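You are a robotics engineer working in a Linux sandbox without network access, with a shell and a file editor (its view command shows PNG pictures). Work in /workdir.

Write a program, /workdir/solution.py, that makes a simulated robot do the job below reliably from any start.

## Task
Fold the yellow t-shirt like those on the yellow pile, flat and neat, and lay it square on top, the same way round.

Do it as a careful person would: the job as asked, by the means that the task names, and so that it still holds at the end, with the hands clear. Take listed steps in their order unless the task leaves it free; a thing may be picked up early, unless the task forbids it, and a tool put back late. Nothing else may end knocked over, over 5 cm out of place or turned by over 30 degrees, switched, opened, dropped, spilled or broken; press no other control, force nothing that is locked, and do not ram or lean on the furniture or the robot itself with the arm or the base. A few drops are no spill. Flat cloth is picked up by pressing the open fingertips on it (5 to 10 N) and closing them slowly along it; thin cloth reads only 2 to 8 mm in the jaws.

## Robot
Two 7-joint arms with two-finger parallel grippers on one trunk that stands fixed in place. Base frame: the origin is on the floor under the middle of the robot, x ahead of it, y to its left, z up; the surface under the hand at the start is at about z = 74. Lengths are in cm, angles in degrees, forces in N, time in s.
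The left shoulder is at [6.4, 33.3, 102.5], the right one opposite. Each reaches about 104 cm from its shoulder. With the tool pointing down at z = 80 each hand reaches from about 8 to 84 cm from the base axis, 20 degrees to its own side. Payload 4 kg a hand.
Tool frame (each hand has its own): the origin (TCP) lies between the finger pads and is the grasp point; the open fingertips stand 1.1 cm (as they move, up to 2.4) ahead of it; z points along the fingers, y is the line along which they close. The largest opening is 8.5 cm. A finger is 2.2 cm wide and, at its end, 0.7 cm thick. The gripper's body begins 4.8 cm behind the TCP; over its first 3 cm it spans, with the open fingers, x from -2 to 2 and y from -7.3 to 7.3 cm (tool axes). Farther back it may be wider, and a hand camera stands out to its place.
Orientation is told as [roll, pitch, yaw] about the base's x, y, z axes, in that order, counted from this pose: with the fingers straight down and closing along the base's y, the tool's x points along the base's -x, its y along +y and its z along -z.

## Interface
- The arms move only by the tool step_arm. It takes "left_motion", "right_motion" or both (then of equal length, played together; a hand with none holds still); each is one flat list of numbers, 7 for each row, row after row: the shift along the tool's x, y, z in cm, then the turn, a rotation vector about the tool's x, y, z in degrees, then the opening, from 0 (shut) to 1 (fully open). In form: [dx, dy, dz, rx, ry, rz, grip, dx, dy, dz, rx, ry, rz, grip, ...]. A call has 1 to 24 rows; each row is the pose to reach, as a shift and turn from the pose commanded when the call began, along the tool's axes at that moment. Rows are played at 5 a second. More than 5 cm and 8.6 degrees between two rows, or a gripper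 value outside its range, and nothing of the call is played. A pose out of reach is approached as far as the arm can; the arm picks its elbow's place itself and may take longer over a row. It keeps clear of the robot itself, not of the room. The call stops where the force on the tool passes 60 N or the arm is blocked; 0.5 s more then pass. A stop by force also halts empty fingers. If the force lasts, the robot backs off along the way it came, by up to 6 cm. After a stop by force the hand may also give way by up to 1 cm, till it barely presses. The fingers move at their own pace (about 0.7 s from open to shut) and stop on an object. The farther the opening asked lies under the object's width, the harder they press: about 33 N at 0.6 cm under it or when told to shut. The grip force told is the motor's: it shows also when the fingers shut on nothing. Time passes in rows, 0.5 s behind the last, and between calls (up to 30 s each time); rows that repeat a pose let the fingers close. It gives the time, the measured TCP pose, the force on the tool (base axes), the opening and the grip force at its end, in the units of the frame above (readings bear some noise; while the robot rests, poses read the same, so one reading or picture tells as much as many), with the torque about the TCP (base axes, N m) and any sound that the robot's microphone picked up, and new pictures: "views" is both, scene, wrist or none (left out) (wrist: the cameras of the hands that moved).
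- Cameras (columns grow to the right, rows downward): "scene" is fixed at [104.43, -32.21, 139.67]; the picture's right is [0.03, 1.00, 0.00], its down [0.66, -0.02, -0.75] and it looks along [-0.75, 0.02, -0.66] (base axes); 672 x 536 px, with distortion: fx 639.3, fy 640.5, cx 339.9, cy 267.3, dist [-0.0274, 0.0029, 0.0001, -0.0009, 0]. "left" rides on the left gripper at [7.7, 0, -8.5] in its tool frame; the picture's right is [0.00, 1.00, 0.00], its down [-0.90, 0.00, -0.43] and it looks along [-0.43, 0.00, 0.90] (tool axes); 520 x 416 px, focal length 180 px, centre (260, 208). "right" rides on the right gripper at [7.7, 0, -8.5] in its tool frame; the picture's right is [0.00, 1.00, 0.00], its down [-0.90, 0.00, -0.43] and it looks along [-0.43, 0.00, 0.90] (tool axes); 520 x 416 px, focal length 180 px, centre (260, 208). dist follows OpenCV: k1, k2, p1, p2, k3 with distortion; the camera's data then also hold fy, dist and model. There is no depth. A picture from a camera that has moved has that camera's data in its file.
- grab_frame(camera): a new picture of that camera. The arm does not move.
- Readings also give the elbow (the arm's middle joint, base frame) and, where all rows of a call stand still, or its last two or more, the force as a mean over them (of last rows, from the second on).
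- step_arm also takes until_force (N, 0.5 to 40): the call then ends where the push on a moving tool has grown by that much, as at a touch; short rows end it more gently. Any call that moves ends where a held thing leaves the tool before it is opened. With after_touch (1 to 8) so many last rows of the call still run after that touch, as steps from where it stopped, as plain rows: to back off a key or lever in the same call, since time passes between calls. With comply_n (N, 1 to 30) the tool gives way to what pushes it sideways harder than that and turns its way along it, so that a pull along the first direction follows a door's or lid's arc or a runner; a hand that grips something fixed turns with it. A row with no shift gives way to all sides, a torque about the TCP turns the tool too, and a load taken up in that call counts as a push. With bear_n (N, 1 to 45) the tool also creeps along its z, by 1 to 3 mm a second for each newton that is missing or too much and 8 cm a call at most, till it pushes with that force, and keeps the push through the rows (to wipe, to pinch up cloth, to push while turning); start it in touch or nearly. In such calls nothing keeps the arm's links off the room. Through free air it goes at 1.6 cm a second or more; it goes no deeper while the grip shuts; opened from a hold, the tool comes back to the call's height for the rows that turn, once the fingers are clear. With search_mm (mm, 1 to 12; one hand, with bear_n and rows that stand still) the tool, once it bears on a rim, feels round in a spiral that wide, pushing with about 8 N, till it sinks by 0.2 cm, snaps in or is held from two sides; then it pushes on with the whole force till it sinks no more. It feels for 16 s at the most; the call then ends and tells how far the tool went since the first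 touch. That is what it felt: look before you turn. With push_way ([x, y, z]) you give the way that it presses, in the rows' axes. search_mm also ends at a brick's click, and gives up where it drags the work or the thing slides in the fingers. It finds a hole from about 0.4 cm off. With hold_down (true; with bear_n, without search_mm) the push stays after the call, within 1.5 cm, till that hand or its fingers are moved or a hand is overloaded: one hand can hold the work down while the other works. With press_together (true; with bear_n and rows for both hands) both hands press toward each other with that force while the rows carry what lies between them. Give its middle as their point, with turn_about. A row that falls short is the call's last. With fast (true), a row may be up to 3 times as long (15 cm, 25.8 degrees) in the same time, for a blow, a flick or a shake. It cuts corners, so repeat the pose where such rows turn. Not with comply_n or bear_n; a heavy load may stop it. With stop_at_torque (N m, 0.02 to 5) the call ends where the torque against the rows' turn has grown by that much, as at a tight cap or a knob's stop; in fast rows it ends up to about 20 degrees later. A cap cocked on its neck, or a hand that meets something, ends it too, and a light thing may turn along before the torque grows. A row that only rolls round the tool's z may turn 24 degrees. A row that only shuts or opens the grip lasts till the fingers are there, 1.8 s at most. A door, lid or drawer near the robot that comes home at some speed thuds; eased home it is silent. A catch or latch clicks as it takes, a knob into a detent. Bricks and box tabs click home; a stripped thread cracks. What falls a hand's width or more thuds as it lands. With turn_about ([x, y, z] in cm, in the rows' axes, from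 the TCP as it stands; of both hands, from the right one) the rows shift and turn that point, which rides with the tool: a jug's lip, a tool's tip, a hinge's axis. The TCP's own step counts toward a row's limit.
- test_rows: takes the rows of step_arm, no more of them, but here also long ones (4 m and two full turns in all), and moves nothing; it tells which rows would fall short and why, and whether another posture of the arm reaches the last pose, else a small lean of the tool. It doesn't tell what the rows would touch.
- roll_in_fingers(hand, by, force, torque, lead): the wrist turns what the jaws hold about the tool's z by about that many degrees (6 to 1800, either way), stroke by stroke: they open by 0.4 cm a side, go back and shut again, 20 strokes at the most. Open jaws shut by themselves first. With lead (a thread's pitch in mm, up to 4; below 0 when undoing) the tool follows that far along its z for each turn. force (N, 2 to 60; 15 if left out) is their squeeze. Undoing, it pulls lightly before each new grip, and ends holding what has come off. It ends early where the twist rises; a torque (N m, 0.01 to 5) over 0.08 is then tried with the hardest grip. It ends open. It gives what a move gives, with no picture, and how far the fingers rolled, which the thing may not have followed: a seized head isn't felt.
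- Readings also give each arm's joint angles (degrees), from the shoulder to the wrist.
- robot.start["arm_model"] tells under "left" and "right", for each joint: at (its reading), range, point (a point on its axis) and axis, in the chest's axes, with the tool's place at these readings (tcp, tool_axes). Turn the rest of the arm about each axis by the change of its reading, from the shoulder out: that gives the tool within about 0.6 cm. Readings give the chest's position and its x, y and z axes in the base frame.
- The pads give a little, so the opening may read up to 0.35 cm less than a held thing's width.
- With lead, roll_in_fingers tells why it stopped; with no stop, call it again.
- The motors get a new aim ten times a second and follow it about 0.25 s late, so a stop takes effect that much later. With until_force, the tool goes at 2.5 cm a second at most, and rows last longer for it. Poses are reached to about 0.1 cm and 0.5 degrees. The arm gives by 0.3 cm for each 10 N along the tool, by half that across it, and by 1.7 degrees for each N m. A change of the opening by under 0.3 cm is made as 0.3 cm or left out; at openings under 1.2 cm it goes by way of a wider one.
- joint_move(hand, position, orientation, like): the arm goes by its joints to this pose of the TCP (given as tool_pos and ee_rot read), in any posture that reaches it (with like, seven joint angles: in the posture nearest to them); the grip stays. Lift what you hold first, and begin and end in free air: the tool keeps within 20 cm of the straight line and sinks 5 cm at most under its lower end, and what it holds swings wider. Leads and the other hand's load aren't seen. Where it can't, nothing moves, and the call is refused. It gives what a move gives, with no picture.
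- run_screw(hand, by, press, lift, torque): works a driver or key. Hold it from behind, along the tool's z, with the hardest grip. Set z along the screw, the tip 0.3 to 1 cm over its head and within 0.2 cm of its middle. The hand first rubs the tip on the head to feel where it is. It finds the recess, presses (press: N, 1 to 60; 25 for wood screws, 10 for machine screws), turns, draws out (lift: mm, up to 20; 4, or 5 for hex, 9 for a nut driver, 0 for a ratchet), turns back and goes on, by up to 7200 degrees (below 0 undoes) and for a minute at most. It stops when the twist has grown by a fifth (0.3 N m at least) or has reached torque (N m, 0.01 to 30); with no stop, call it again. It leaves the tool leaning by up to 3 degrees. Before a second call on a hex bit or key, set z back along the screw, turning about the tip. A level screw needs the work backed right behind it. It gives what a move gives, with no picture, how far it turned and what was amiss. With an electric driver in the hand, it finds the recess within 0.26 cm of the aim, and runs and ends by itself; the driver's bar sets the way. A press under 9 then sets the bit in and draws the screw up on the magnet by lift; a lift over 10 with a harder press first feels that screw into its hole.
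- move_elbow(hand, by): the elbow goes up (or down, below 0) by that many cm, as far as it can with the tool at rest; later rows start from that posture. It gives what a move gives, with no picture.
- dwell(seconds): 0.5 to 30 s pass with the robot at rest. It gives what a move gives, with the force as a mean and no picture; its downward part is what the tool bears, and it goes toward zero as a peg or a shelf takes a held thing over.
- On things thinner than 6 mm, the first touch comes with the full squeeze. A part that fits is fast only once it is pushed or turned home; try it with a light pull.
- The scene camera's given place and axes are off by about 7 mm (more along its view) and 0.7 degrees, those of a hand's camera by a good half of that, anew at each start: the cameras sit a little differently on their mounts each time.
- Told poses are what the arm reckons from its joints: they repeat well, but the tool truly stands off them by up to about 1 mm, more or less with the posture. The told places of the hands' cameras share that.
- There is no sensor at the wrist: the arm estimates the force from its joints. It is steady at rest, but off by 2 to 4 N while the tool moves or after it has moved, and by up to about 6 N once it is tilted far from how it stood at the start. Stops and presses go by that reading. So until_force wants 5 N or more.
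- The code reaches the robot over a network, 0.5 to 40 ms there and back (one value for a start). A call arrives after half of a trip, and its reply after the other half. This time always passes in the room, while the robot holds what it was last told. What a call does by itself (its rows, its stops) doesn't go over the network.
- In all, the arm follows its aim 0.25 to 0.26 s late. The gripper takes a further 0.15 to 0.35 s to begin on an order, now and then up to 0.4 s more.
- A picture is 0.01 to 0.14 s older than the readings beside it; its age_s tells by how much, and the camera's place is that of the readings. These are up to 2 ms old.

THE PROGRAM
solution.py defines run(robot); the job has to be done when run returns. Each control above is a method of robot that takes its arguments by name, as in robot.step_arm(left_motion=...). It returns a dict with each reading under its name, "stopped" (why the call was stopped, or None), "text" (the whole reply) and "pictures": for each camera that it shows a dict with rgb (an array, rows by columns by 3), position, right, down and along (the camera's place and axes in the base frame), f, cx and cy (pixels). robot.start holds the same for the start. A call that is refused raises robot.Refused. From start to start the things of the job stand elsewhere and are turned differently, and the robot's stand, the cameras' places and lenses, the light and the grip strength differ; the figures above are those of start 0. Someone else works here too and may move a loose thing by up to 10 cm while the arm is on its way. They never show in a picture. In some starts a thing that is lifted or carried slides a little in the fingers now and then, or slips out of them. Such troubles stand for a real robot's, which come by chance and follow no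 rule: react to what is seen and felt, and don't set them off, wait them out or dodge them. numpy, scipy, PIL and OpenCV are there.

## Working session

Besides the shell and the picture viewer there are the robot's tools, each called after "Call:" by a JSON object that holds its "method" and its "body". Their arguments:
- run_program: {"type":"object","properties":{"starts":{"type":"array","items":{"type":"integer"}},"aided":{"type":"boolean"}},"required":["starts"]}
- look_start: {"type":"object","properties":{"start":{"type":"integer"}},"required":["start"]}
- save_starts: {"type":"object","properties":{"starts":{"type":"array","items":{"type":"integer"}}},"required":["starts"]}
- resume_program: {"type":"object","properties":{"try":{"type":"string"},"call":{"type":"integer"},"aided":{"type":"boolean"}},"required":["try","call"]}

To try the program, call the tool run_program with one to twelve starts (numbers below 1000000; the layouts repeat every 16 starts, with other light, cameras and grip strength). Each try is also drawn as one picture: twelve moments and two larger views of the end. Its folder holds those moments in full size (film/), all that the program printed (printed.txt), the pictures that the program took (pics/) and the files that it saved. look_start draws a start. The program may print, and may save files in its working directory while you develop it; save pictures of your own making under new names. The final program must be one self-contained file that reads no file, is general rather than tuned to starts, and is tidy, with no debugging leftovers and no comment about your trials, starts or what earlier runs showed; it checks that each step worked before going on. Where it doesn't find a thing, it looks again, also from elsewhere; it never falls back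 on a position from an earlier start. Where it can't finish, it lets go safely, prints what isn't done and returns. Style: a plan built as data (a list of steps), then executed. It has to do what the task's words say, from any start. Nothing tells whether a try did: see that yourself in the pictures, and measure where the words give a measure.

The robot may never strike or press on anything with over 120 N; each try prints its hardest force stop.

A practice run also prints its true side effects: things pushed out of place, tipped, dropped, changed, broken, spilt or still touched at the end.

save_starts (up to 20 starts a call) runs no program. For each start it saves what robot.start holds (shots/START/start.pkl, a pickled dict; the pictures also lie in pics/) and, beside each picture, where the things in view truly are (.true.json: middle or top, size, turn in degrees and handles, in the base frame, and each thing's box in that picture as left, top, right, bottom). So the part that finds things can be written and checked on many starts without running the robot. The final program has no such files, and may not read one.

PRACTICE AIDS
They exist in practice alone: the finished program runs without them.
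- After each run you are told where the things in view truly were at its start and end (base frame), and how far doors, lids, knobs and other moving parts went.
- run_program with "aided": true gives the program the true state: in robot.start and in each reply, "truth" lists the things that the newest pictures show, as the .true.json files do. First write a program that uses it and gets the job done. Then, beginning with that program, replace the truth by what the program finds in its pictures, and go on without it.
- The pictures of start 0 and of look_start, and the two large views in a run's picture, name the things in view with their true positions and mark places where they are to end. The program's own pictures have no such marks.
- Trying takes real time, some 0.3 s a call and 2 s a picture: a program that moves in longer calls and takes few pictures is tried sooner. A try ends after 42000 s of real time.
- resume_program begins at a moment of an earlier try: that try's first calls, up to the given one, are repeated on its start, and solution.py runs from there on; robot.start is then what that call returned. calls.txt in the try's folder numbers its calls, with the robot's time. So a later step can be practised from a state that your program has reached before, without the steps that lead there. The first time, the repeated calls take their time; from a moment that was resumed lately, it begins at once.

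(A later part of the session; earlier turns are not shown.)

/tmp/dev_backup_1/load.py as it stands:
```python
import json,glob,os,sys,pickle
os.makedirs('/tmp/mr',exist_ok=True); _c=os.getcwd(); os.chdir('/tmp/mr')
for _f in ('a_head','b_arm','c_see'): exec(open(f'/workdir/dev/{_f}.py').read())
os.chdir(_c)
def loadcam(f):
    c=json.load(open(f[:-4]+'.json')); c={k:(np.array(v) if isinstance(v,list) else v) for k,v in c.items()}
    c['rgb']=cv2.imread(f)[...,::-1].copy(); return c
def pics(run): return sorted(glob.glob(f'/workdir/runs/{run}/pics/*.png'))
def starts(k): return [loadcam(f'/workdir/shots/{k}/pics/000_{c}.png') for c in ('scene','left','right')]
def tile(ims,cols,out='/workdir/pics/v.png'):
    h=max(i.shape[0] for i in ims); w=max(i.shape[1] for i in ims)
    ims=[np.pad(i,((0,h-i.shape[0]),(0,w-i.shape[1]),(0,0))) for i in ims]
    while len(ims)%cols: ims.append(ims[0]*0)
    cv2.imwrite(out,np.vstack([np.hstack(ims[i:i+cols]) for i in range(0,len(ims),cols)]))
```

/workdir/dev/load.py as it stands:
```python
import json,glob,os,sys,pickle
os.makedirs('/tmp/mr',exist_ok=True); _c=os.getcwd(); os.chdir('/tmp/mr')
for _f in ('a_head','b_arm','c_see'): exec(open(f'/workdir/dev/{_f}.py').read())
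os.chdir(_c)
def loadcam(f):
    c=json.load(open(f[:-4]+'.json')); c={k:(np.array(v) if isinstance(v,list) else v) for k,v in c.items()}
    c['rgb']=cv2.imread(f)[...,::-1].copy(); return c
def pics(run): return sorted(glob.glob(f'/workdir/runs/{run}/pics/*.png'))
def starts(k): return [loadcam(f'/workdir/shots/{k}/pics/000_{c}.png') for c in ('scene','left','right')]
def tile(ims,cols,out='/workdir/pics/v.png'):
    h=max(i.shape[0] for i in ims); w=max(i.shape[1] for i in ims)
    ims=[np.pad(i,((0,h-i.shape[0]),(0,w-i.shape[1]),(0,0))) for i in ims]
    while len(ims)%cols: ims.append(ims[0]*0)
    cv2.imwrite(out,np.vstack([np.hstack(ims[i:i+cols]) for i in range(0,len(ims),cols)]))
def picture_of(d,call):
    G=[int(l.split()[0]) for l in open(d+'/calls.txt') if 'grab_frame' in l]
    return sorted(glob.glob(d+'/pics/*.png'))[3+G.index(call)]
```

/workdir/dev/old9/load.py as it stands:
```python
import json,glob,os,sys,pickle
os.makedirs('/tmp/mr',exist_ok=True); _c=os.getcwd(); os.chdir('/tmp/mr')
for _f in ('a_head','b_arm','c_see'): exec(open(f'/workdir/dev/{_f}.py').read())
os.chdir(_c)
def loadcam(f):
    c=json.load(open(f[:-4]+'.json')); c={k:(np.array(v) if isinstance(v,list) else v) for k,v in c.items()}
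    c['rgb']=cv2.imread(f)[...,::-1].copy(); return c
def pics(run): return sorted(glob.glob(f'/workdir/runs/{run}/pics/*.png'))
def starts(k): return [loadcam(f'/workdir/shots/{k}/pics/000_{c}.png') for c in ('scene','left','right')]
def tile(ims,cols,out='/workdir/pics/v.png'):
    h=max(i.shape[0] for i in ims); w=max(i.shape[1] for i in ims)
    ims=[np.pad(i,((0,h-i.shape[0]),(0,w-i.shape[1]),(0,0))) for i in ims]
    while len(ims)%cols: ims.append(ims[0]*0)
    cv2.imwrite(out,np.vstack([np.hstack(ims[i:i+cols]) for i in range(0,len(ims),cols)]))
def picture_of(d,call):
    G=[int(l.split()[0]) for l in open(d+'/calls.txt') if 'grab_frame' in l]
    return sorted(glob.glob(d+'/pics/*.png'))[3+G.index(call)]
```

View /workdir/pics/v.png

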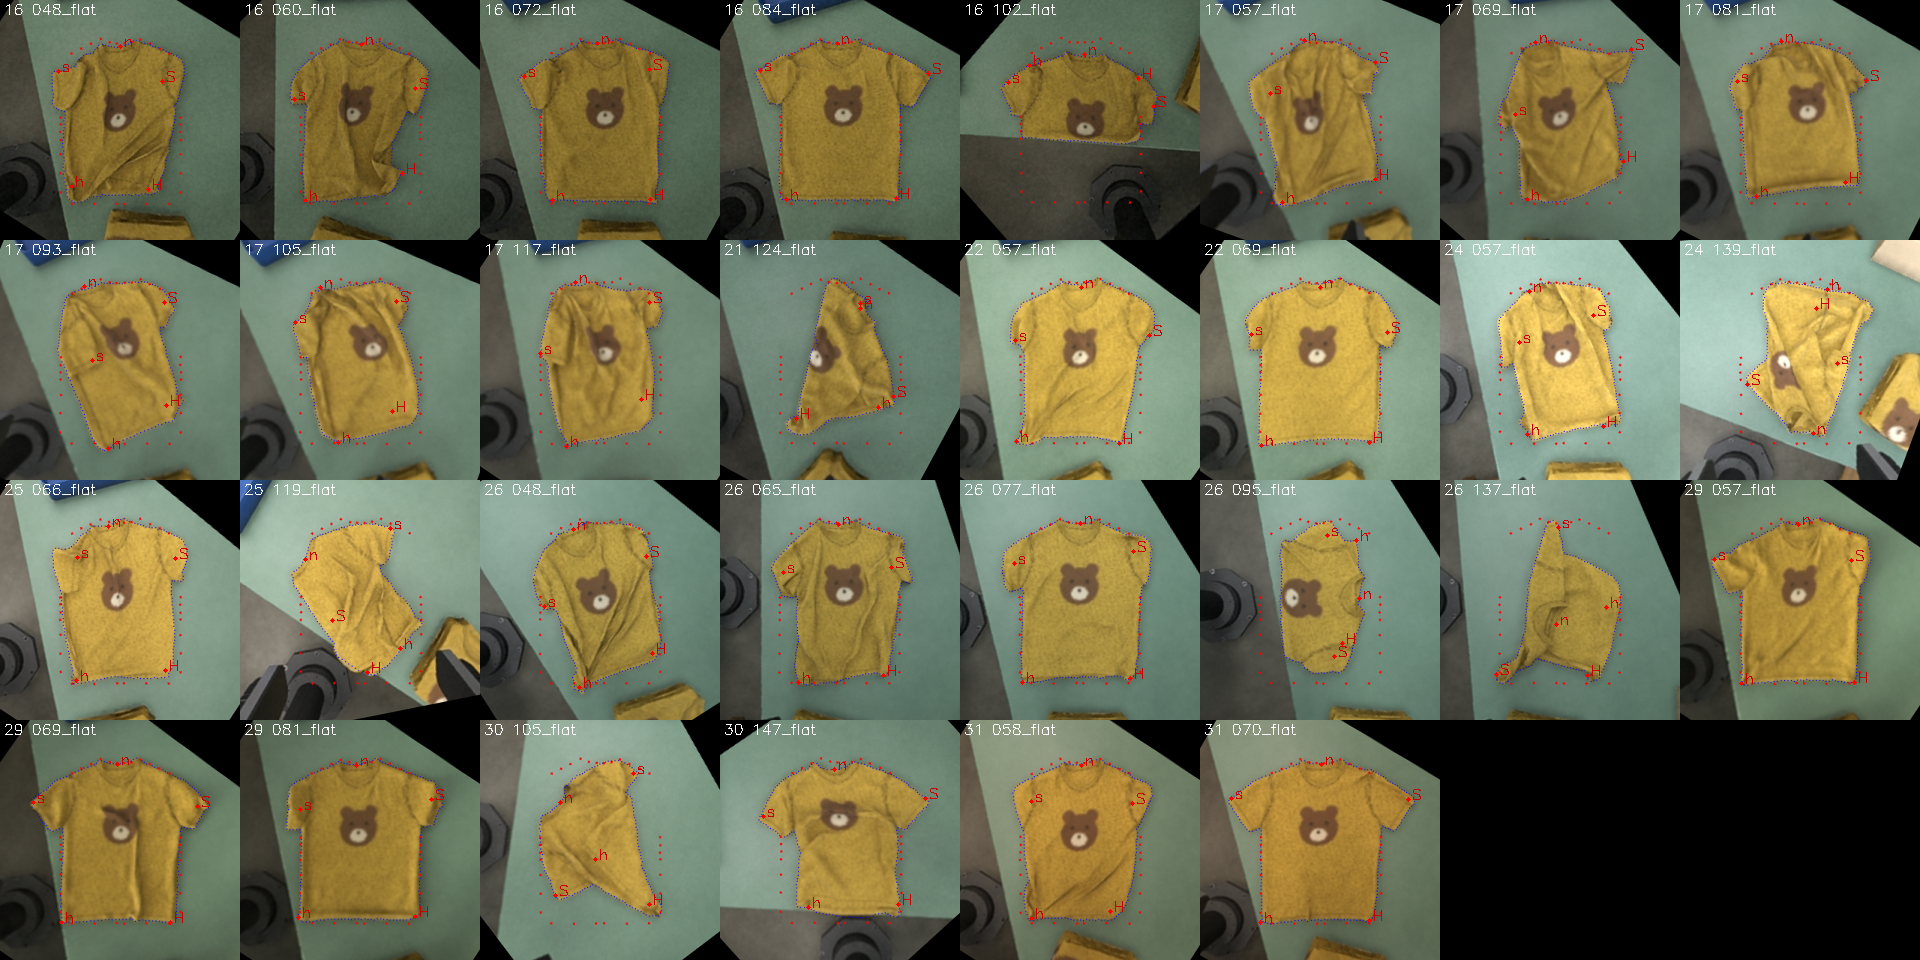

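```bash
cd /workdir; for r in 009_start21 009_start25 009_start30 012_start36 012_start40 012_start46; do echo "--- $r"; grep -v "truth\|swing\|done \[" runs/$r/log.txt | grep -m1 -B7 -A3 "held thing\|SETBACK the cloth has slipped" | cut -c1-175; done; grep -h FLAT runs/012_start{37,39,40,43,47}/log.txt runs/009_start{16,22,26,29,31}/log.txt | cut -c1-140
```

```text
--- 009_start21
[48] laid, turn 61 t=100.8 
    l: [71.7, -23.5, 75.9] head -21 lean 30 roll -0 F[1.8, -3.1, -1.1] w0.44 q[56, 80, 54, 30, -47, 53, -14] 
    r: [86.9, -67.3, 75.8] head -3 lean 34 roll -0 F[-2.8, 5.6, 0.5] w0.2 q[-37, 81, -48, 30, 39, 46, 17]
   corner [-13.9, 15.3] 18.7
   pinch right at [58.5, -33.9, 75.1] head -1 lean 40 shift 0.0 touch (-0.16, 1.6) F -1.0 7.7 width 0.35 t=124.3
== lay the shirt by its hem t=124.3 call 57
   tauten 17.2 -> 21.9 taut True F [-1.5, -1.0, 0.5] [2.0, 3.9, -0.1] w 0.4 0.35
   SETBACK stopped in row 7 (left hand): the held thing left the tool; the commanded pose is now the measured one
[61] setback t=138.2 
    l: [61.0, -33.5, 89.7] head -59 lean 39 roll -0 F[-0.2, 1.9, -1.5] w0.0 q[60, 60, 34, 51, -54, 42, 39] 
    r: [74.6, -50.3, 89.5] head 60 lean 12 roll 13 F[-0.6, 0.5, -1.3] w0.2 q[-40, 63, -65, 55, 51, 70, 55]
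--- 009_start25
   next by hem False costs 2.5 0.3 grips [[-7.1, 39.5], [12.3, 37.9]]
   pinch left at [80.6, -25.2, 75.2] head -57 lean 48 shift 1.3 touch (-0.13, 2.3) F -0.3 5.4 width 0.28 t=150.6
   pinch right at [90.4, -42.1, 74.8] head -16 lean 24 shift 0.6 touch (-0.06, -0.2) F -0.7 3.5 width 0.36 t=150.6
   tauten 20.0 -> 24.9 taut True F [0.3, 0.9, -0.2] [0.6, 0.2, -0.3] w 0.24 0.24
[75] laid, turn 7 t=164.6 
    l: [75.2, -19.6, 75.6] head -50 lean 30 roll -0 F[-2.2, 0.7, 1.1] w0.24 q[40, 75, 22, 32, -37, 47, 30] 
    r: [90.9, -37.9, 75.4] head -9 lean 26 roll -0 F[1.4, 2.8, -0.1] w0.0 q[4, 75, 28, 34, -29, 49, 3]
   SETBACK the cloth has slipped from the fingers
[75] setback t=164.6 
    l: [75.2, -19.6, 75.6] head -50 lean 30 roll -0 F[-2.2, 0.7, 1.1] w0.24 q[40, 75, 22, 32, -37, 47, 30] 
    r: [90.9, -37.9, 75.4] head -9 lean 26 roll -0 F[1.4, 2.8, -0.1] w0.0 q[4, 75, 28, 34, -29, 49, 3]
--- 009_start30
[59] laid, turn 52 t=132.1 
    l: [69.4, -22.0, 75.9] head -21 lean 24 roll -0 F[1.2, -1.6, 0.7] w0.39 q[56, 80, 59, 30, -54, 61, -11] 
    r: [85.5, -68.0, 75.9] head 6 lean 34 roll 0 F[0.6, 3.0, -1.0] w0.25 q[-38, 80, -35, 26, 15, 49, 38]
   corner [-13.6, 10.2] 24.3
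   pinch right at [54.2, -39.1, 74.4] head -7 lean -0 shift 0.0 touch (-0.13, 1.4) F 0.6 6.9 width 0.45 t=144.6
== lay the shirt by its hem t=144.6 call 68
   tauten 23.2 -> 29.7 taut True F [-1.5, -2.6, 1.7] [3.5, 3.1, -0.5] w 0.39 0.45
   SETBACK stopped in row 19 (left hand): the held thing left the tool; the commanded pose is now the measured one
[71] setback t=153.4 
    l: [84.0, -11.4, 117.8] head -49 lean 64 roll -1 F[-1.5, 4.7, 2.6] w0.0 q[32, 49, 35, 41, -75, 50, 58] 
    r: [102.7, -34.3, 117.0] head 30 lean 39 roll 45 F[2.4, -0.3, -3.5] w0.39 q[-17, 63, -58, 31, 48, 28, 51]
--- 012_start36
== clear the working place t=20.7 call 11
   push [-2.4, -22.2] from [56.4, -90.4] roll 0 lean 0
[17] pushed, blocked False t=41.6 
    l: [53.0, 10.3, 106.0] head -26 lean 12 roll 0 F[-0.7, -0.6, 2.1] w8.52 q[26, 19, 1, 78, -1, 71, 1] 
    r: [38.4, -73.5, 75.0] head -37 lean 0 roll -0 F[-1.6, 2.0, -2.2] w4.48 q[-48, 47, 5, 91, -6, 43, 19]
== pick up the shirt t=43.9 call 21
   lead neck False
   SETBACK stopped in row 6 (right hand): the held thing left the tool; the commanded pose is now the measured one
[28] setback t=58.2 
    l: [52.9, 10.3, 106.0] head -26 lean 12 roll 0 F[-0.1, 0.7, 1.4] w8.52 q[26, 19, 1, 78, 0, 71, 1] 
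    r: [73.4, -38.2, 76.4] head -4 lean 1 roll 0 F[-1.2, 2.3, -3.2] w0.0 q[-6, 64, -6, 47, 6, 68, -2]
--- 012_start40
   pinch left at [52.8, 14.2, 75.3] head -1 lean 40 shift 0.0 touch (-0.22, 3.2) F 0.6 9.3 width 0.51 t=224.3
   pinch right at [70.4, 13.9, 74.9] head -1 lean 18 shift 0.0 touch (-0.24, 3.1) F 1.7 5.4 width 0.71 t=224.3
== fold the shirt's sides onto the pile t=224.3 call 98
   held at [[-7.5, 23.3], [-7.5, 40.9]] middle 32.3
[102] zigzag t=228.9 
    l: [60.4, -19.9, 114.2] head -0 lean 26 roll 30 F[0.8, 0.3, -0.8] w0.48 q[52, 32, 14, 56, -8, 51, -48] 
    r: [79.3, -19.9, 114.3] head -1 lean 22 roll -30 F[-2.8, 0.5, -2.1] w0.68 q[-6, 42, -14, 36, -16, 73, -9]
   SETBACK stopped in row 8 (left hand): the held thing left the tool; the commanded pose is now the measured one
[103] setback t=231.3 
    l: [60.2, -32.9, 101.0] head -0 lean 18 roll 40 F[-2.2, 0.8, 0.0] w0.0 q[50, 47, 4, 55, -17, 33, -46] 
    r: [79.2, -32.9, 100.9] head -1 lean 17 roll -20 F[0.0, -0.3, -0.8] w0.68 q[-13, 50, -12, 40, -12, 74, 4]
--- 012_start46
   best frame cost 0.5
[33] laid, turn 56 t=70.0 
    l: [71.2, -23.9, 75.7] head -21 lean 30 roll 0 F[1.5, -1.9, -0.6] w0.47 q[47, 76, 6, 29, 8, 48, -30] 
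    r: [87.5, -66.5, 76.0] head -2 lean 34 roll 0 F[-2.5, -0.4, 2.3] w0.28 q[-29, 76, -8, 30, -10, 43, 33]
   corner right True [12.5, 23.1] 25.3 effort 0.0
   pinch right at [55.4, -41.3, 74.4] head -10 lean 0 shift 0.0 touch (-0.11, 2.4) F 1.4 8.2 width 0.33 t=87.6
   tauten 23.6 -> 26.7 taut True F [-0.4, -1.5, -0.4] [3.0, 2.7, 0.9] w 0.47 0.33
   SETBACK stopped in row 8 (left hand): the held thing left the tool; the commanded pose is now the measured one
[45] setback t=98.4 
    l: [69.2, -23.4, 102.2] head -51 lean 43 roll 0 F[0.1, 2.4, -0.6] w0.0 q[34, 49, -12, 49, 0, 41, 13] 
    r: [86.4, -43.6, 102.0] head 65 lean 8 roll 34 F[0.6, 1.0, 2.6] w0.28 q[-15, 48, -21, 46, 22, 53, 65]
[59] t=118.3 FLAT top 0.58 max 1.4 low 1.69 wrinkles 0.23 area 1250 print 78 at [0.1, 26.0] middle [-0.8, 22.0] turn 10
[72] t=143.2 FLAT top 1.72 max 3.2 low 6.14 wrinkles 0.39 area 864 print 45 at [2.5, 26.0] middle [-2.1, 20.5] turn 113
[123] t=246.9 FLAT top 2.56 max 7.3 low 7.92 wrinkles 0.49 area 809 print 80 at [0.0, 23.2] middle [1.6, 30.6] turn 110
[174] t=353.8 FLAT top 1.20 max 3.6 low 5.20 wrinkles 0.19 area 1098 print 1 at [-0.5, 25.4] middle [1.4, 22.1] turn -4
[58] t=119.1 FLAT top 0.88 max 2.0 low 1.45 wrinkles 0.18 area 1258 print 78 at [-1.2, 25.5] middle [2.0, 21.9] turn -4
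[190] t=414.2 FLAT top 1.66 max 3.2 low 1.50 wrinkles 0.32 area 1069 print 5 at [0.3, 20.8] middle [-0.8, 28.5] turn -86
[60] t=142.5 FLAT top 0.77 max 2.2 low 1.05 wrinkles 0.21 area 1299 print 76 at [0.3, 26.1] middle [1.3, 21.5] turn -2
[72] t=175.2 FLAT top 0.32 max 1.0 low 0.76 wrinkles 0.12 area 1419 print 84 at [0.2, 26.8] middle [0.9, 24.5] turn -3
[59] t=115.6 FLAT top 0.65 max 1.7 low 2.20 wrinkles 0.26 area 1298 print 79 at [0.7, 26.1] middle [-2.8, 21.9] turn -4
[138] t=295.3 FLAT top 4.48 max 8.2 low 5.28 wrinkles 0.39 area 607 print 40 at [4.7, 23.1] middle [-2.5, 30.8] turn -64
[59] t=133.1 FLAT top 0.90 max 2.5 low 2.79 wrinkles 0.29 area 1142 print 81 at [-1.6, 23.9] middle [-0.4, 19.4] turn -16
[76] t=170.9 FLAT top 0.61 max 1.8 low 1.08 wrinkles 0.21 area 1310 print 86 at [0.5, 26.8] middle [-2.4, 23.8] turn 9
[88] t=203.7 FLAT top 0.49 max 1.4 low 0.90 wrinkles 0.13 area 1332 print 90 at [-0.1, 26.1] middle [0.6, 22.1] turn -4
[48] t=104.3 FLAT top 1.06 max 2.5 low 2.26 wrinkles 0.34 area 1174 print 71 at [-0.3, 25.0] middle [-3.2, 18.5] turn -1
[60] t=138.1 FLAT top 1.25 max 5.9 low 2.45 wrinkles 0.30 area 1156 print 70 at [-1.3, 26.9] middle [-0.9, 21.8] turn 11
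[72] t=171.7 FLAT top 0.35 max 1.3 low 0.42 wrinkles 0.31 area 1366 print 86 at [1.2, 26.0] middle [1.5, 20.8] turn -5
[84] t=199.3 FLAT top 0.21 max 0.7 low 0.36 wrinkles 0.18 area 1447 print 89 at [0.8, 26.4] middle [-2.4, 24.4] turn -3
[102] t=234.8 FLAT top 2.15 max 4.0 low 12.42 wrinkles 0.23 area 787 print 88 at [1.3, 22.7] middle [-17.4, 17.8] turn -75
[57] t=122.3 FLAT top 0.67 max 1.4 low 1.45 wrinkles 0.12 area 1278 print 74 at [-0.1, 25.7] middle [0.8, 23.7] turn -4
[69] t=155.6 FLAT top 0.28 max 1.0 low 0.38 wrinkles 0.08 area 1413 print 86 at [-0.8, 26.2] middle [-1.8, 24.0] turn -6
[48] t=97.4 FLAT top 0.79 max 2.7 low 3.34 wrinkles 0.32 area 1088 print 85 at [-1.1, 24.6] middle [-1.3, 19.7] turn -22
[65] t=137.0 FLAT top 0.97 max 4.2 low 2.13 wrinkles 0.27 area 1189 print 89 at [0.9, 26.6] middle [-3.1, 22.9] turn 11
[77] t=179.1 FLAT top 0.29 max 0.8 low 0.62 wrinkles 0.10 area 1368 print 89 at [-0.3, 27.1] middle [1.2, 21.8] turn -3
[95] t=217.7 FLAT top 3.41 max 5.3 low 5.70 wrinkles 0.12 area 744 print 60 at [-3.3, 23.5] middle [-12.1, 20.9] turn 1
[137] t=299.9 FLAT top 4.32 max 9.4 low 2.95 wrinkles 0.18 area 763 print 0 at [1.7, 18.8] middle [1.4, 22.8] turn 6
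[57] t=114.9 FLAT top 0.49 max 1.5 low 0.35 wrinkles 0.29 area 1396 print 73 at [-0.3, 26.2] middle [0.4, 22.5] turn -2
[69] t=143.8 FLAT top 0.28 max 0.6 low 0.39 wrinkles 0.28 area 1439 print 74 at [0.1, 27.2] middle [-2.8, 24.5] turn -1
[81] t=171.6 FLAT top 0.25 max 0.7 low 0.41 wrinkles 0.18 area 1409 print 83 at [-0.4, 26.4] middle [-0.2, 22.6] turn -3
[58] t=126.5 FLAT top 0.71 max 1.4 low 1.55 wrinkles 0.12 area 1244 print 85 at [-0.1, 25.2] middle [0.1, 21.8] turn -2
[70] t=155.2 FLAT top 0.26 max 0.9 low 0.48 wrinkles 0.10 area 1472 print 84 at [-0.4, 26.4] middle [-1.3, 23.5] turn -5
```

```bash
cd /workdir; python3 dev/ann2.py 012 corner 7 0.85 34 35 36 37 39 40 41 42 43 44 46 47
```

```text
34
```

View /workdir/pics/v.png

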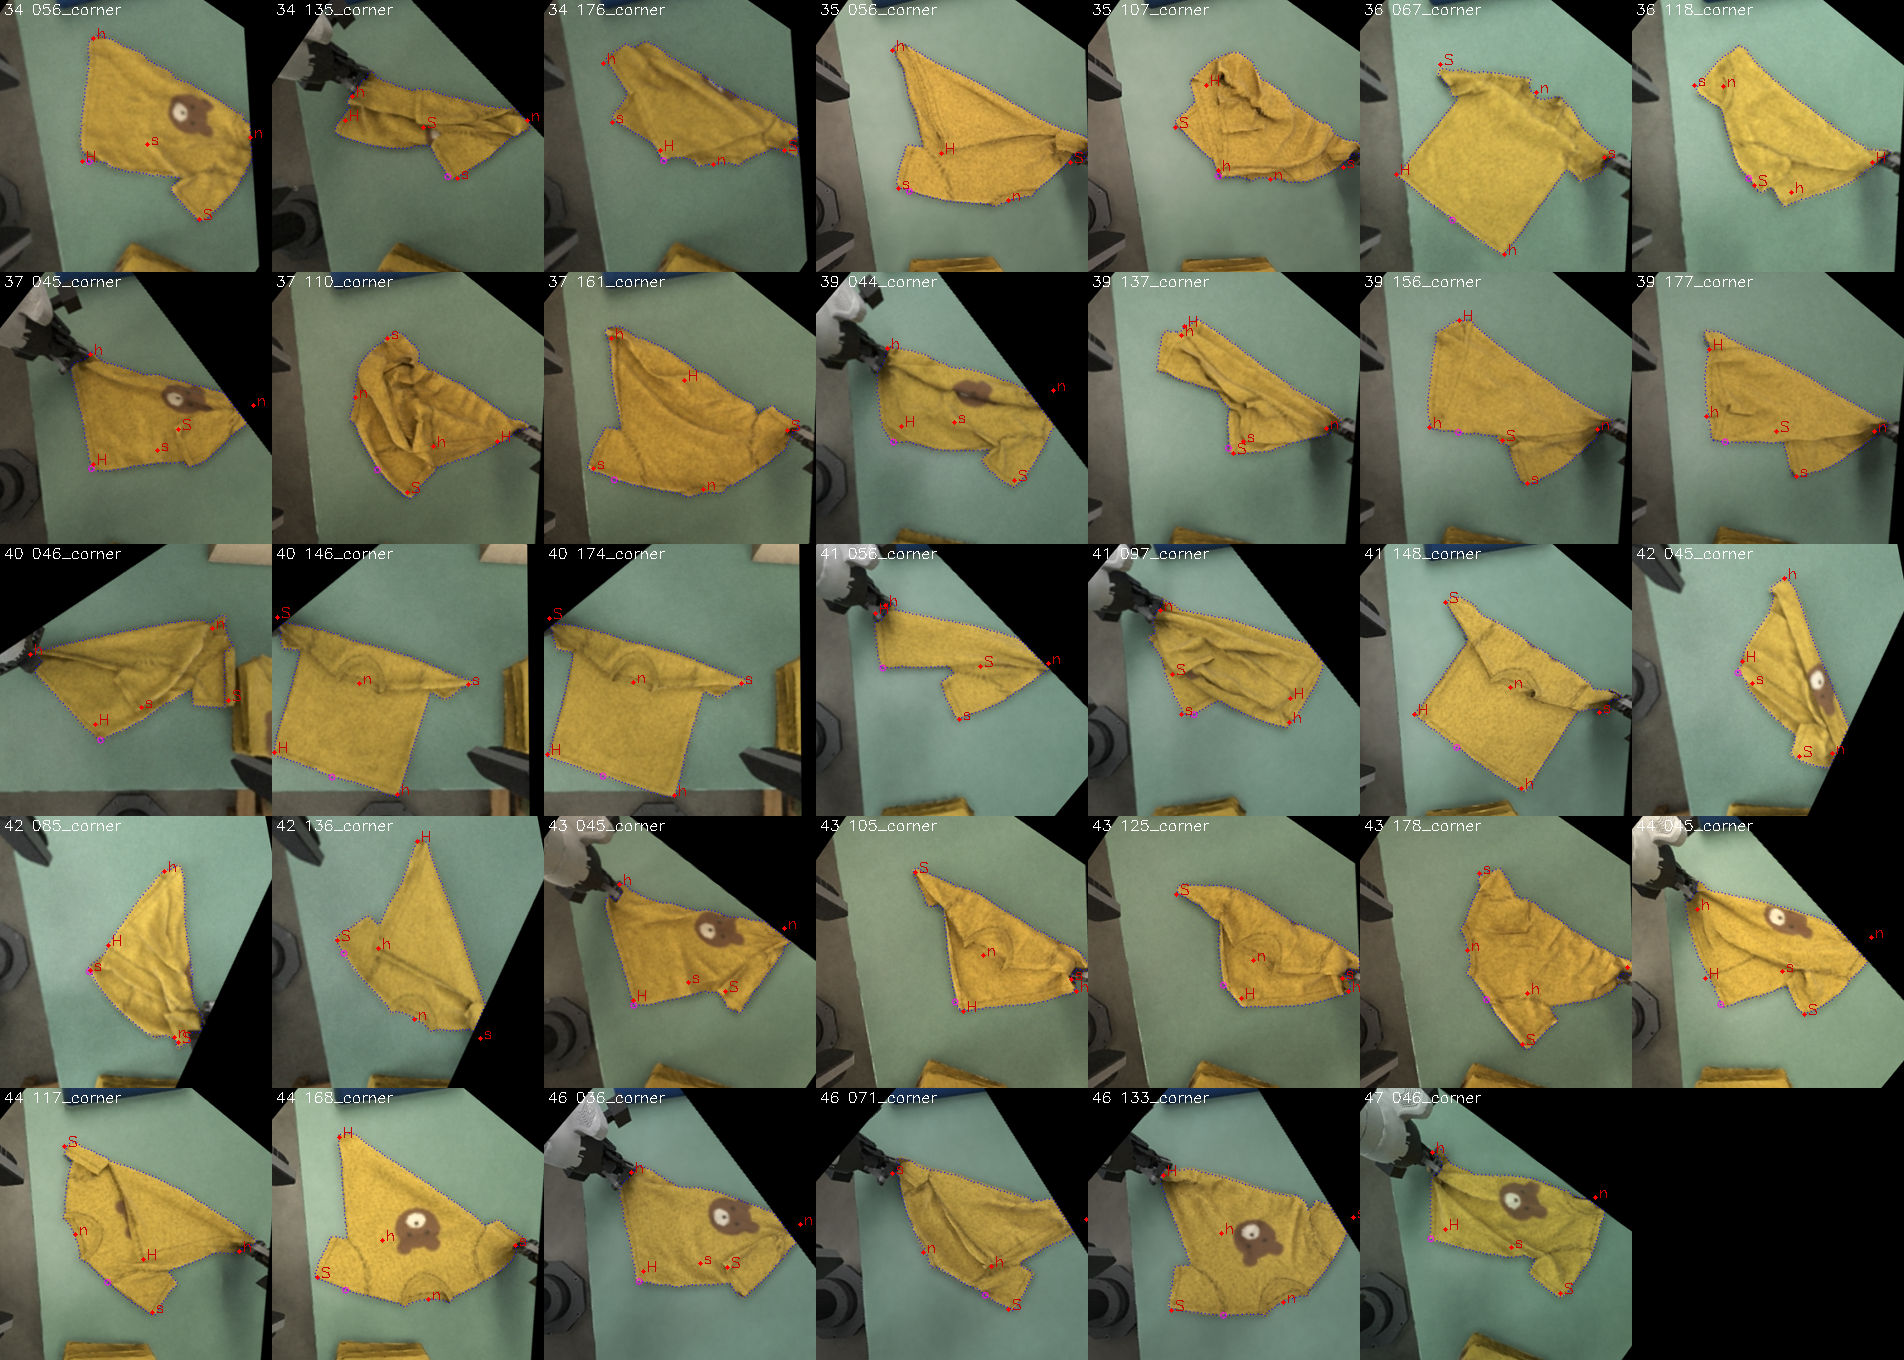

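```bash
cd /workdir; python3 - <<'E'
import cv2,glob,numpy as np
rows=[]
for r in ['009_start22','009_start29','009_start31']:
    d='runs/'+r
    G=[int(l.split()[0]) for l in open(d+'/calls.txt') if 'grab_frame' in l]; P=sorted(glob.glob(d+'/pics/*.png'))[3:]
    c0=int(glob.glob(d+'/v*stacked.png')[0].split('/v')[1][:3])
    sc=[f for c,f in zip(G,P) if c>=c0 and 'scene' in f][0]; rr=[f for c,f in zip(G,P) if c<=c0 and 'right' in f][-1]
    def crop(f,rad):
        im=cv2.imread(f); b,g,rd=[im[...,i].astype(int) for i in range(3)]
        m=((rd>g)&(rd-b>0.55*rd)&(rd>70)).astype(np.uint8); n,l,st,ce=cv2.connectedComponentsWithStats(m); k=1+np.argmax(st[1:,4]); x,y=ce[k].astype(int)
        im=np.pad(im,((rad,rad),(rad,rad),(0,0)))[y:y+2*rad,x:x+2*rad]
        return cv2.resize(im,(440,440),interpolation=cv2.INTER_CUBIC)
    hv=cv2.resize(cv2.imread(sorted(glob.glob(d+'/v*halved.png'))[-1])[:260,30:290],(440,440))
    rows.append(np.vstack([hv,crop(sc,110),crop(rr,90)]))
cv2.imwrite('pics/v.png',np.hstack(rows))
E
grep -n "ZIGZAG\|LINE =" dev/old9/d_job.py | head; which gcc cc g++ clang; nproc; python3 -c "import numba" 
```

```text
337:LINE = 1.3 - WIDTH / 2                          # the halved shirt is carried along this line
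338:ZIGZAG = [(-2, 35), (WIDTH - 1.2, WIDTH - 1.5), (8.5, 10.5)]
610:        self.lay(ends, self.pile.right, ZIGZAG, V['rest'], LAYING, self.top, 2.5)
2which: no gcc in (/usr/local/sbin:/usr/local/bin:/usr/sbin:/usr/bin:/sbin:/bin)
which: no cc in (/usr/local/sbin:/usr/local/bin:/usr/sbin:/usr/bin:/sbin:/bin)
which: no g++ in (/usr/local/sbin:/usr/local/bin:/usr/sbin:/usr/bin:/sbin:/bin)
which: no clang in (/usr/local/sbin:/usr/local/bin:/usr/sbin:/usr/bin:/sbin:/bin)
Traceback (most recent call last):
  File "<string>", line 1, in <module>
    import numba
ModuleNotFoundError: No module named 'numba'
```

View /workdir/pics/v.png

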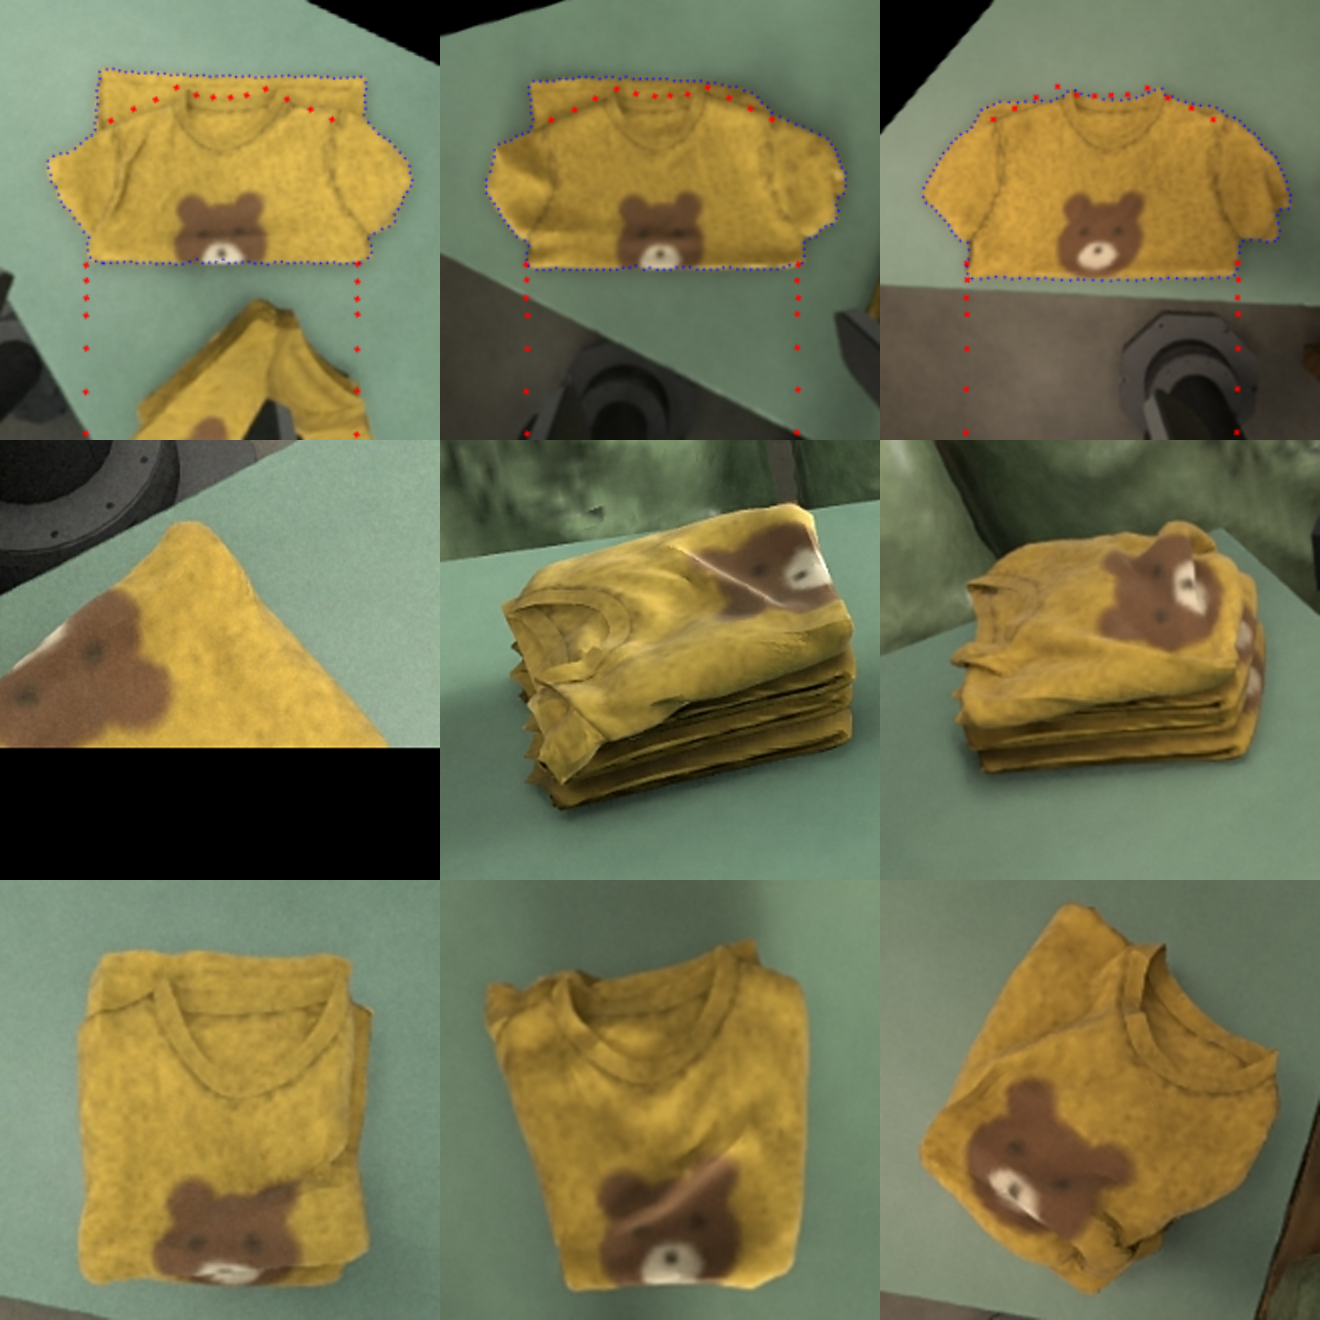

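```bash
cd /workdir; for r in 009_start16 009_start22 009_start26 009_start29 009_start31 012_start40 012_start47; do echo "--- $r"; grep "^start" runs/$r/log.txt | cut -c1-200; awk '/fold the shirt in half/{f=1} f' runs/$r/log.txt | grep -v "swing\|done \[" | grep "pinch\|HALVED\|held at\|tauten\|laid" | head -12 | sed 's/ at \[[^]]*\] head/ head/' | cut -c1-170; done; grep -n "def take_halved" -A14 dev/old9/d_job.py; grep -h PLACES runs/012_start*/log.txt | cut -c1-190
```

```text
--- 009_start16
start 14 {'half': 21.9, 'outer': 0.3, 'inner': 2.8, 'step': 0.45, 'hsweep': 0.3, 'rest': 2.0, 'lsweep': 1.5, 'rsweep': 1.0}
   HALVED at [-2.0, 14.0] up 0
   pinch left head -32 lean 11 shift 0.7 touch (-0.02, -1.3) F -2.8 3.0 width 0.24 t=212.6
   pinch right head -32 lean 8 shift 0.7 touch (0.03, 1.4) F 1.2 3.9 width 0.4 t=212.6
   tauten 27.8 -> 31.7 taut True F [1.7, -2.1, -1.5] [-1.6, 4.1, -0.7] w 0.24 0.4
[94] laid, turn -80 t=223.6 
[97] t=228.0 HALVED near 20.0 far [40.8, 42.8, 41.9, 39.2] sides [16.9, 14.8] crooked 0.03 wrinkles 0.11 print 88
   pinch left head -66 lean 36 shift 1.1 touch (0.05, 0.7) F -0.2 3.3 width 0.52 t=248.0
   pinch right head 49 lean 0 shift 1.3 touch (0.15, 1.2) F 1.4 6.7 width 0.64 t=248.0
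   tauten 23.7 -> 31.3 taut True F [-2.5, -0.1, -0.8] [-0.6, 1.9, 0.0] w 0.52 0.0
--- 009_start22
start 13 {'half': 22.2, 'outer': 0, 'inner': 4.2, 'step': 0, 'hsweep': 1.5, 'rest': 2.0, 'lsweep': 0.3, 'rsweep': 1.0}
   HALVED at [10.8, 30.8] up 60
   pinch left head -49 lean 14 shift 0.2 touch (-0.01, 0.4) F -0.4 6.5 width 0.34 t=170.2
   pinch right head -49 lean 10 shift 0.2 touch (0.15, 1.7) F -1.0 3.6 width 0.3 t=170.2
   tauten 28.0 -> 31.5 taut True F [2.9, 0.5, -0.5] [-0.3, 4.2, -1.9] w 0.34 0.3
[78] laid, turn -21 t=178.9 
[81] t=184.3 HALVED near 22.8 far [45.9, 45.4, 45.0, 44.9] sides [15.7, 17.9] crooked 0.07 wrinkles 0.08 print 78
[87] t=188.7 HALVED near 22.9 far [46.0, 45.5, 45.2, 45.0] sides [15.8, 17.9] crooked 0.05 wrinkles 0.08 print 78
   pinch left head -25 lean 40 shift 1.0 touch (-0.08, 2.5) F -0.7 3.5 width 0.49 t=202.6
   pinch right head 15 lean 10 shift 0.0 touch (-0.04, -0.2) F -2.2 4.4 width 0.27 t=202.6
   held at [[-8.8, 26.1], [-8.4, 41.5]] middle 34.2
[102] laid, turn -46 t=213.5 
--- 009_start26
start 10 {'half': 22.1, 'outer': 0.4, 'inner': 3.3, 'step': 0.7, 'hsweep': 0.3, 'rest': 2.0, 'lsweep': 0.3, 'rsweep': 3.0}
   HALVED at [42.6, 15.0] up -5
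   pinch left head 16 lean -0 shift 0.8 touch (-0.06, 1.7) F 0.3 4.7 width 0.33 t=193.6
   pinch right head 43 lean 32 shift 1.3 touch (-0.07, 1.5) F -0.5 4.3 width 0.45 t=193.6
   tauten 27.3 -> 31.1 taut True F [3.3, 1.0, 1.1] [-3.7, 0.4, 0.5] w 0.35 0.47
[87] laid, turn -86 t=204.9 
[90] t=210.5 HALVED near 20.3 far [40.9, 41.5, 41.3, 39.6] sides [15.4, 16.5] crooked 0.12 wrinkles 0.03 print 92
   pinch right head 39 lean 0 shift 0.0 touch (0.09, 2.7) F 0.3 5.8 width 0.35 t=239.9
   pinch left head -33 lean 0 shift 0.0 touch (-0.13, 3.4) F 0.0 5.9 width 0.33 t=256.7
   tauten 30.1 -> 41.5 taut False F [0.0, -6.0, 0.0] [-2.4, 3.1, 0.6] w 0.33 0.35
[120] laid, turn 44 t=268.8 
   pinch right head 22 lean -1 shift 0.0 touch (-0.08, 1.4) F 0.7 7.5 width 0.2 t=280.4
   tauten 20.7 -> 25.5 taut True F [1.7, -0.8, 0.0] [-0.9, 0.0, -0.7] w 0.33 0.2
--- 009_start29
start 7 {'half': 22.1, 'outer': 0.4, 'inner': 3.3, 'step': 0.7, 'hsweep': 1.5, 'rest': 1.6, 'lsweep': 0.3, 'rsweep': 3.0}
   HALVED at [9.6, 23.2] up 25
   pinch left head -39 lean 12 shift 0.5 touch (-0.07, 1.6) F 0.6 6.2 width 0.29 t=182.1
   pinch right head -39 lean 2 shift 0.5 touch (-0.11, 1.9) F 0.2 5.4 width 0.32 t=182.1
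   tauten 27.7 -> 30.7 taut True F [3.8, -1.6, 0.8] [-1.1, 1.5, 0.4] w 0.29 0.32
[91] laid, turn -54 t=192.4 
[94] t=198.0 HALVED near 22.3 far [44.8, 45.0, 44.2, 41.5] sides [15.8, 17.0] crooked 0.06 wrinkles 0.10 print 79
[100] t=202.1 HALVED near 22.2 far [44.7, 45.0, 44.2, 41.4] sides [15.8, 17.0] crooked 0.04 wrinkles 0.11 print 79
   pinch left head -18 lean 30 shift 0.0 touch (-0.16, 0.7) F -1.8 4.3 width 0.29 t=215.6
   pinch right head 73 lean 10 shift 2.9 touch (-0.29, 2.0) F 0.2 6.6 width 0.58 t=215.6
   held at [[-8.4, 24.7], [-8.1, 39.6]] middle 33.6
[115] laid, turn -18 t=227.4 
--- 009_start31
start 0 {'half': 21.9, 'outer': 0.3, 'inner': 2.8, 'step': 0.45, 'hsweep': 0.3, 'rest': 1.6, 'lsweep': 0.3, 'rsweep': 3.0}
   HALVED at [0.2, 15.4] up 5
   pinch left head -36 lean 14 shift 0.7 touch (0.0, 0.0) F -0.1 3.7 width 0.34 t=167.9
   pinch right head -35 lean 4 shift 0.7 touch (0.08, 2.5) F 0.9 5.3 width 0.46 t=167.9
   tauten 27.5 -> 31.3 taut True F [2.1, -3.8, -1.8] [0.4, 7.5, 2.2] w 0.34 0.46
[80] laid, turn -73 t=178.8 
[83] t=183.8 HALVED near 21.0 far [41.9, 42.1, 43.6, 41.6] sides [15.9, 16.3] crooked 0.10 wrinkles 0.04 print 81
[89] t=187.3 HALVED near 21.0 far [41.8, 42.2, 43.6, 41.6] sides [15.9, 16.4] crooked 0.09 wrinkles 0.04 print 83
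   pinch left head -42 lean 20 shift 0.0 touch (-0.07, 0.6) F 0.3 4.3 width 0.3 t=201.2
   pinch right head 49 lean 6 shift 1.6 touch (0.15, 3.6) F -0.4 5.3 width 0.34 t=201.2
   held at [[-8.4, 23.7], [-7.7, 39.3]] middle 32.5
[104] laid, turn -33 t=212.6 
--- 012_start40
start 8 {'again': False, 'redo': True, 'more': 1.2, 'near': 1.9, 'stop': 375}
   HALVED at [26.6, 13.6] up 0
   pinch left head -74 lean 20 shift 0.5 touch (-0.2, 1.5) F 0.3 6.1 width 0.37 t=189.8
   pinch right head 85 lean 24 shift 0.0 touch (-0.08, 0.2) F -0.8 4.3 width 0.31 t=189.8
   tauten 26.9 -> 29.9 taut True F [-1.3, -3.0, -1.4] [-2.8, 1.2, -0.9] w 0.37 0.31
[82] laid, turn 3 t=198.9 
[86] t=204.2 HALVED near 20.9 far [41.1, 42.2, 42.7, 40.5] sides [15.8, 16.2] crooked 0.06 wrinkles 0.07 print 88
[92] t=207.9 HALVED near 20.8 far [40.9, 42.0, 42.7, 40.3] sides [15.8, 16.2] crooked 0.08 wrinkles 0.10 print 89
   pinch left head -1 lean 40 shift 0.0 touch (-0.22, 3.2) F 0.6 9.3 width 0.51 t=224.3
   pinch right head -1 lean 18 shift 0.0 touch (-0.24, 3.1) F 1.7 5.4 width 0.71 t=224.3
   held at [[-7.5, 23.3], [-7.5, 40.9]] middle 32.3
   pinch left head -20 lean 6 shift 0.0 touch (-0.14, 0.6) F 1.3 4.9 width 0.31 t=260.8
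   pinch right head 38 lean -0 shift 0.0 touch (-0.11, 0.0) F 0.5 4.7 width 0.37 t=285.4
--- 012_start47
start 0 {'again': False, 'redo': True, 'more': 0, 'near': 1.9, 'stop': 375}
   HALVED at [1.7, 15.5] up 5
   pinch left head -34 lean 17 shift 0.7 touch (-0.07, 0.4) F -0.8 5.9 width 0.36 t=217.3
   pinch right head -34 lean 4 shift 0.7 touch (-0.03, -0.1) F -0.3 4.3 width 0.29 t=217.3
   tauten 26.9 -> 31.3 taut True F [2.8, -1.9, 0.3] [-1.1, 2.3, 1.2] w 0.36 0.29
[98] laid, turn -73 t=228.6 
[103] t=236.3 HALVED near 20.4 far [40.4, 41.2, 41.7, 39.7] sides [15.3, 16.9] crooked 0.10 wrinkles 0.23 print 92
[109] t=240.5 HALVED near 20.4 far [40.3, 41.3, 41.9, 39.8] sides [15.2, 16.9] crooked 0.11 wrinkles 0.19 print 92
   pinch left head -41 lean 20 shift 0.0 touch (-0.08, 1.9) F 0.2 5.2 width 0.24 t=255.1
   pinch right head -41 lean -2 shift 0.0 touch (-0.22, 2.0) F 0.0 5.6 width 0.72 t=255.1
   held at [[-7.5, 23.1], [-7.5, 39.3]] middle 32.2
[127] laid, turn -37 t=267.2 
591:    def take_halved(self):
592-        """Pinches both ends of the line of a side fold; at the collar the outer finger gathers the hem as well."""
593-        self.see_halved()
594-        shirt, (near, far, _) = self.shirt, self.edges
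595-        turn = angle(shirt.up) - angle(self.pile.up)
596-        planned = self.stances({hand: above(self.pile.at(*at), self.top + 1.5) for hand, at in zip(HANDS, PILE_STATIONS[0])},
597-                               {"left": facing(self.pile.up)[:1], "right": facing(self.pile.right if V['step'] else self.pile.up)}, LAYING)
598-        outer, inner = far + V['outer'], min(far, LENGTH - 1.3) - V['inner']
599-        opening = max(3.2, outer - inner)
600-        right = Grip(shirt.at(LINE, outer - opening / 2), -shirt.up, [heading_of(planned["right"]) + turn], opening, V['step'], 0.27)
601-        if not V['step']:  #dev
602-            right = Grip(shirt.at(LINE - 0.8, min(far, 42.6) - 1.5), -shirt.up, [heading_of(planned["right"]) + turn], V['inner'], 0, 0.27)  #dev
603-        self.pinch({"left": Grip(shirt.at(LINE - 0.8, near + 1.9), shirt.up, [heading_of(planned["left"]) + turn]), "right": right}, rest=0.6)
604-
605-    def stack(self):
   PLACES spot [4.5, 23.1] up 80 cost 1.1; pile [45.3, 28.7] up -32 to [41.9, 19.9] own [1.8, -9.3] cost 2.9 lean 36; early 0.0 late 0.6
   PLACES spot [6.1, 22.0] up 80 cost 1.3; pile [42.9, 34.0] up -7 to [43.4, 16.0] own [2.6, -17.8] cost 3.1 lean 26; early 0.0 late 4.5
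   PLACES spot [5.0, 22.7] up 85 cost 1.7; pile [51.9, 34.8] up 9 to [52.8, 12.6] own [-2.4, -22.2] cost 4.4 lean 34; early 0.0 late 0.5
   PLACES spot [5.5, 24.7] up 85 cost 1.7; pile [44.1, 24.3] up 30 to [47.8, 13.4] own [-2.2, -11.2] cost 4.2 lean 32; early 0.0 late 1.1
   PLACES spot [8.1, 22.7] up 85 cost 1.9; pile [48.5, 23.1] up -17 to [46.9, 15.6] own [0.6, -7.6] cost 2.9 lean 38; early 0.1 late 0.5
   PLACES spot [30.5, 25.5] up 0 cost 11.1; pile [54.3, 20.4] up 0 to [62.5, 18.9] own [8.3, -1.6] cost 2.2 lean 12; early 0.0 late 11.1
   PLACES spot [8.1, 22.7] up 85 cost 1.9; pile [58.5, 33.1] up 1 to [44.8, 13.5] own [-14.1, -19.4] cost 4.7 lean 30; early 0.0 late 0.5
   PLACES spot [42.6, 23.0] up 80 cost 4.4; pile [81.4, 17.6] up -14 to [81.4, 17.6] own [0.0, 0.0] cost 1.6 lean 36; early 0.0 late 0.5
   PLACES spot [4.5, 23.1] up 80 cost 1.1; pile [45.2, 28.4] up -27 to [41.9, 17.8] own [1.9, -11.0] cost 2.8 lean 30; early 0.0 late 0.5
   PLACES spot [7.2, 23.2] up 85 cost 1.8; pile [42.1, 30.8] up -4 to [44.0, 14.3] own [3.0, -16.3] cost 3.2 lean 32; early 0.0 late 6.7
   PLACES spot [7.5, 22.7] up 85 cost 1.5; pile [61.0, 23.7] up 29 to [45.5, 12.5] own [-19.0, -2.4] cost 4.0 lean 28; early 4.3 late 0.7
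   PLACES spot [3.2, 22.5] up 80 cost 1.3; pile [20.5, 33.7] up -31 to [39.2, 16.6] own [24.9, -4.9] cost 3.7 lean 28; early 0.0 late 61.2
```

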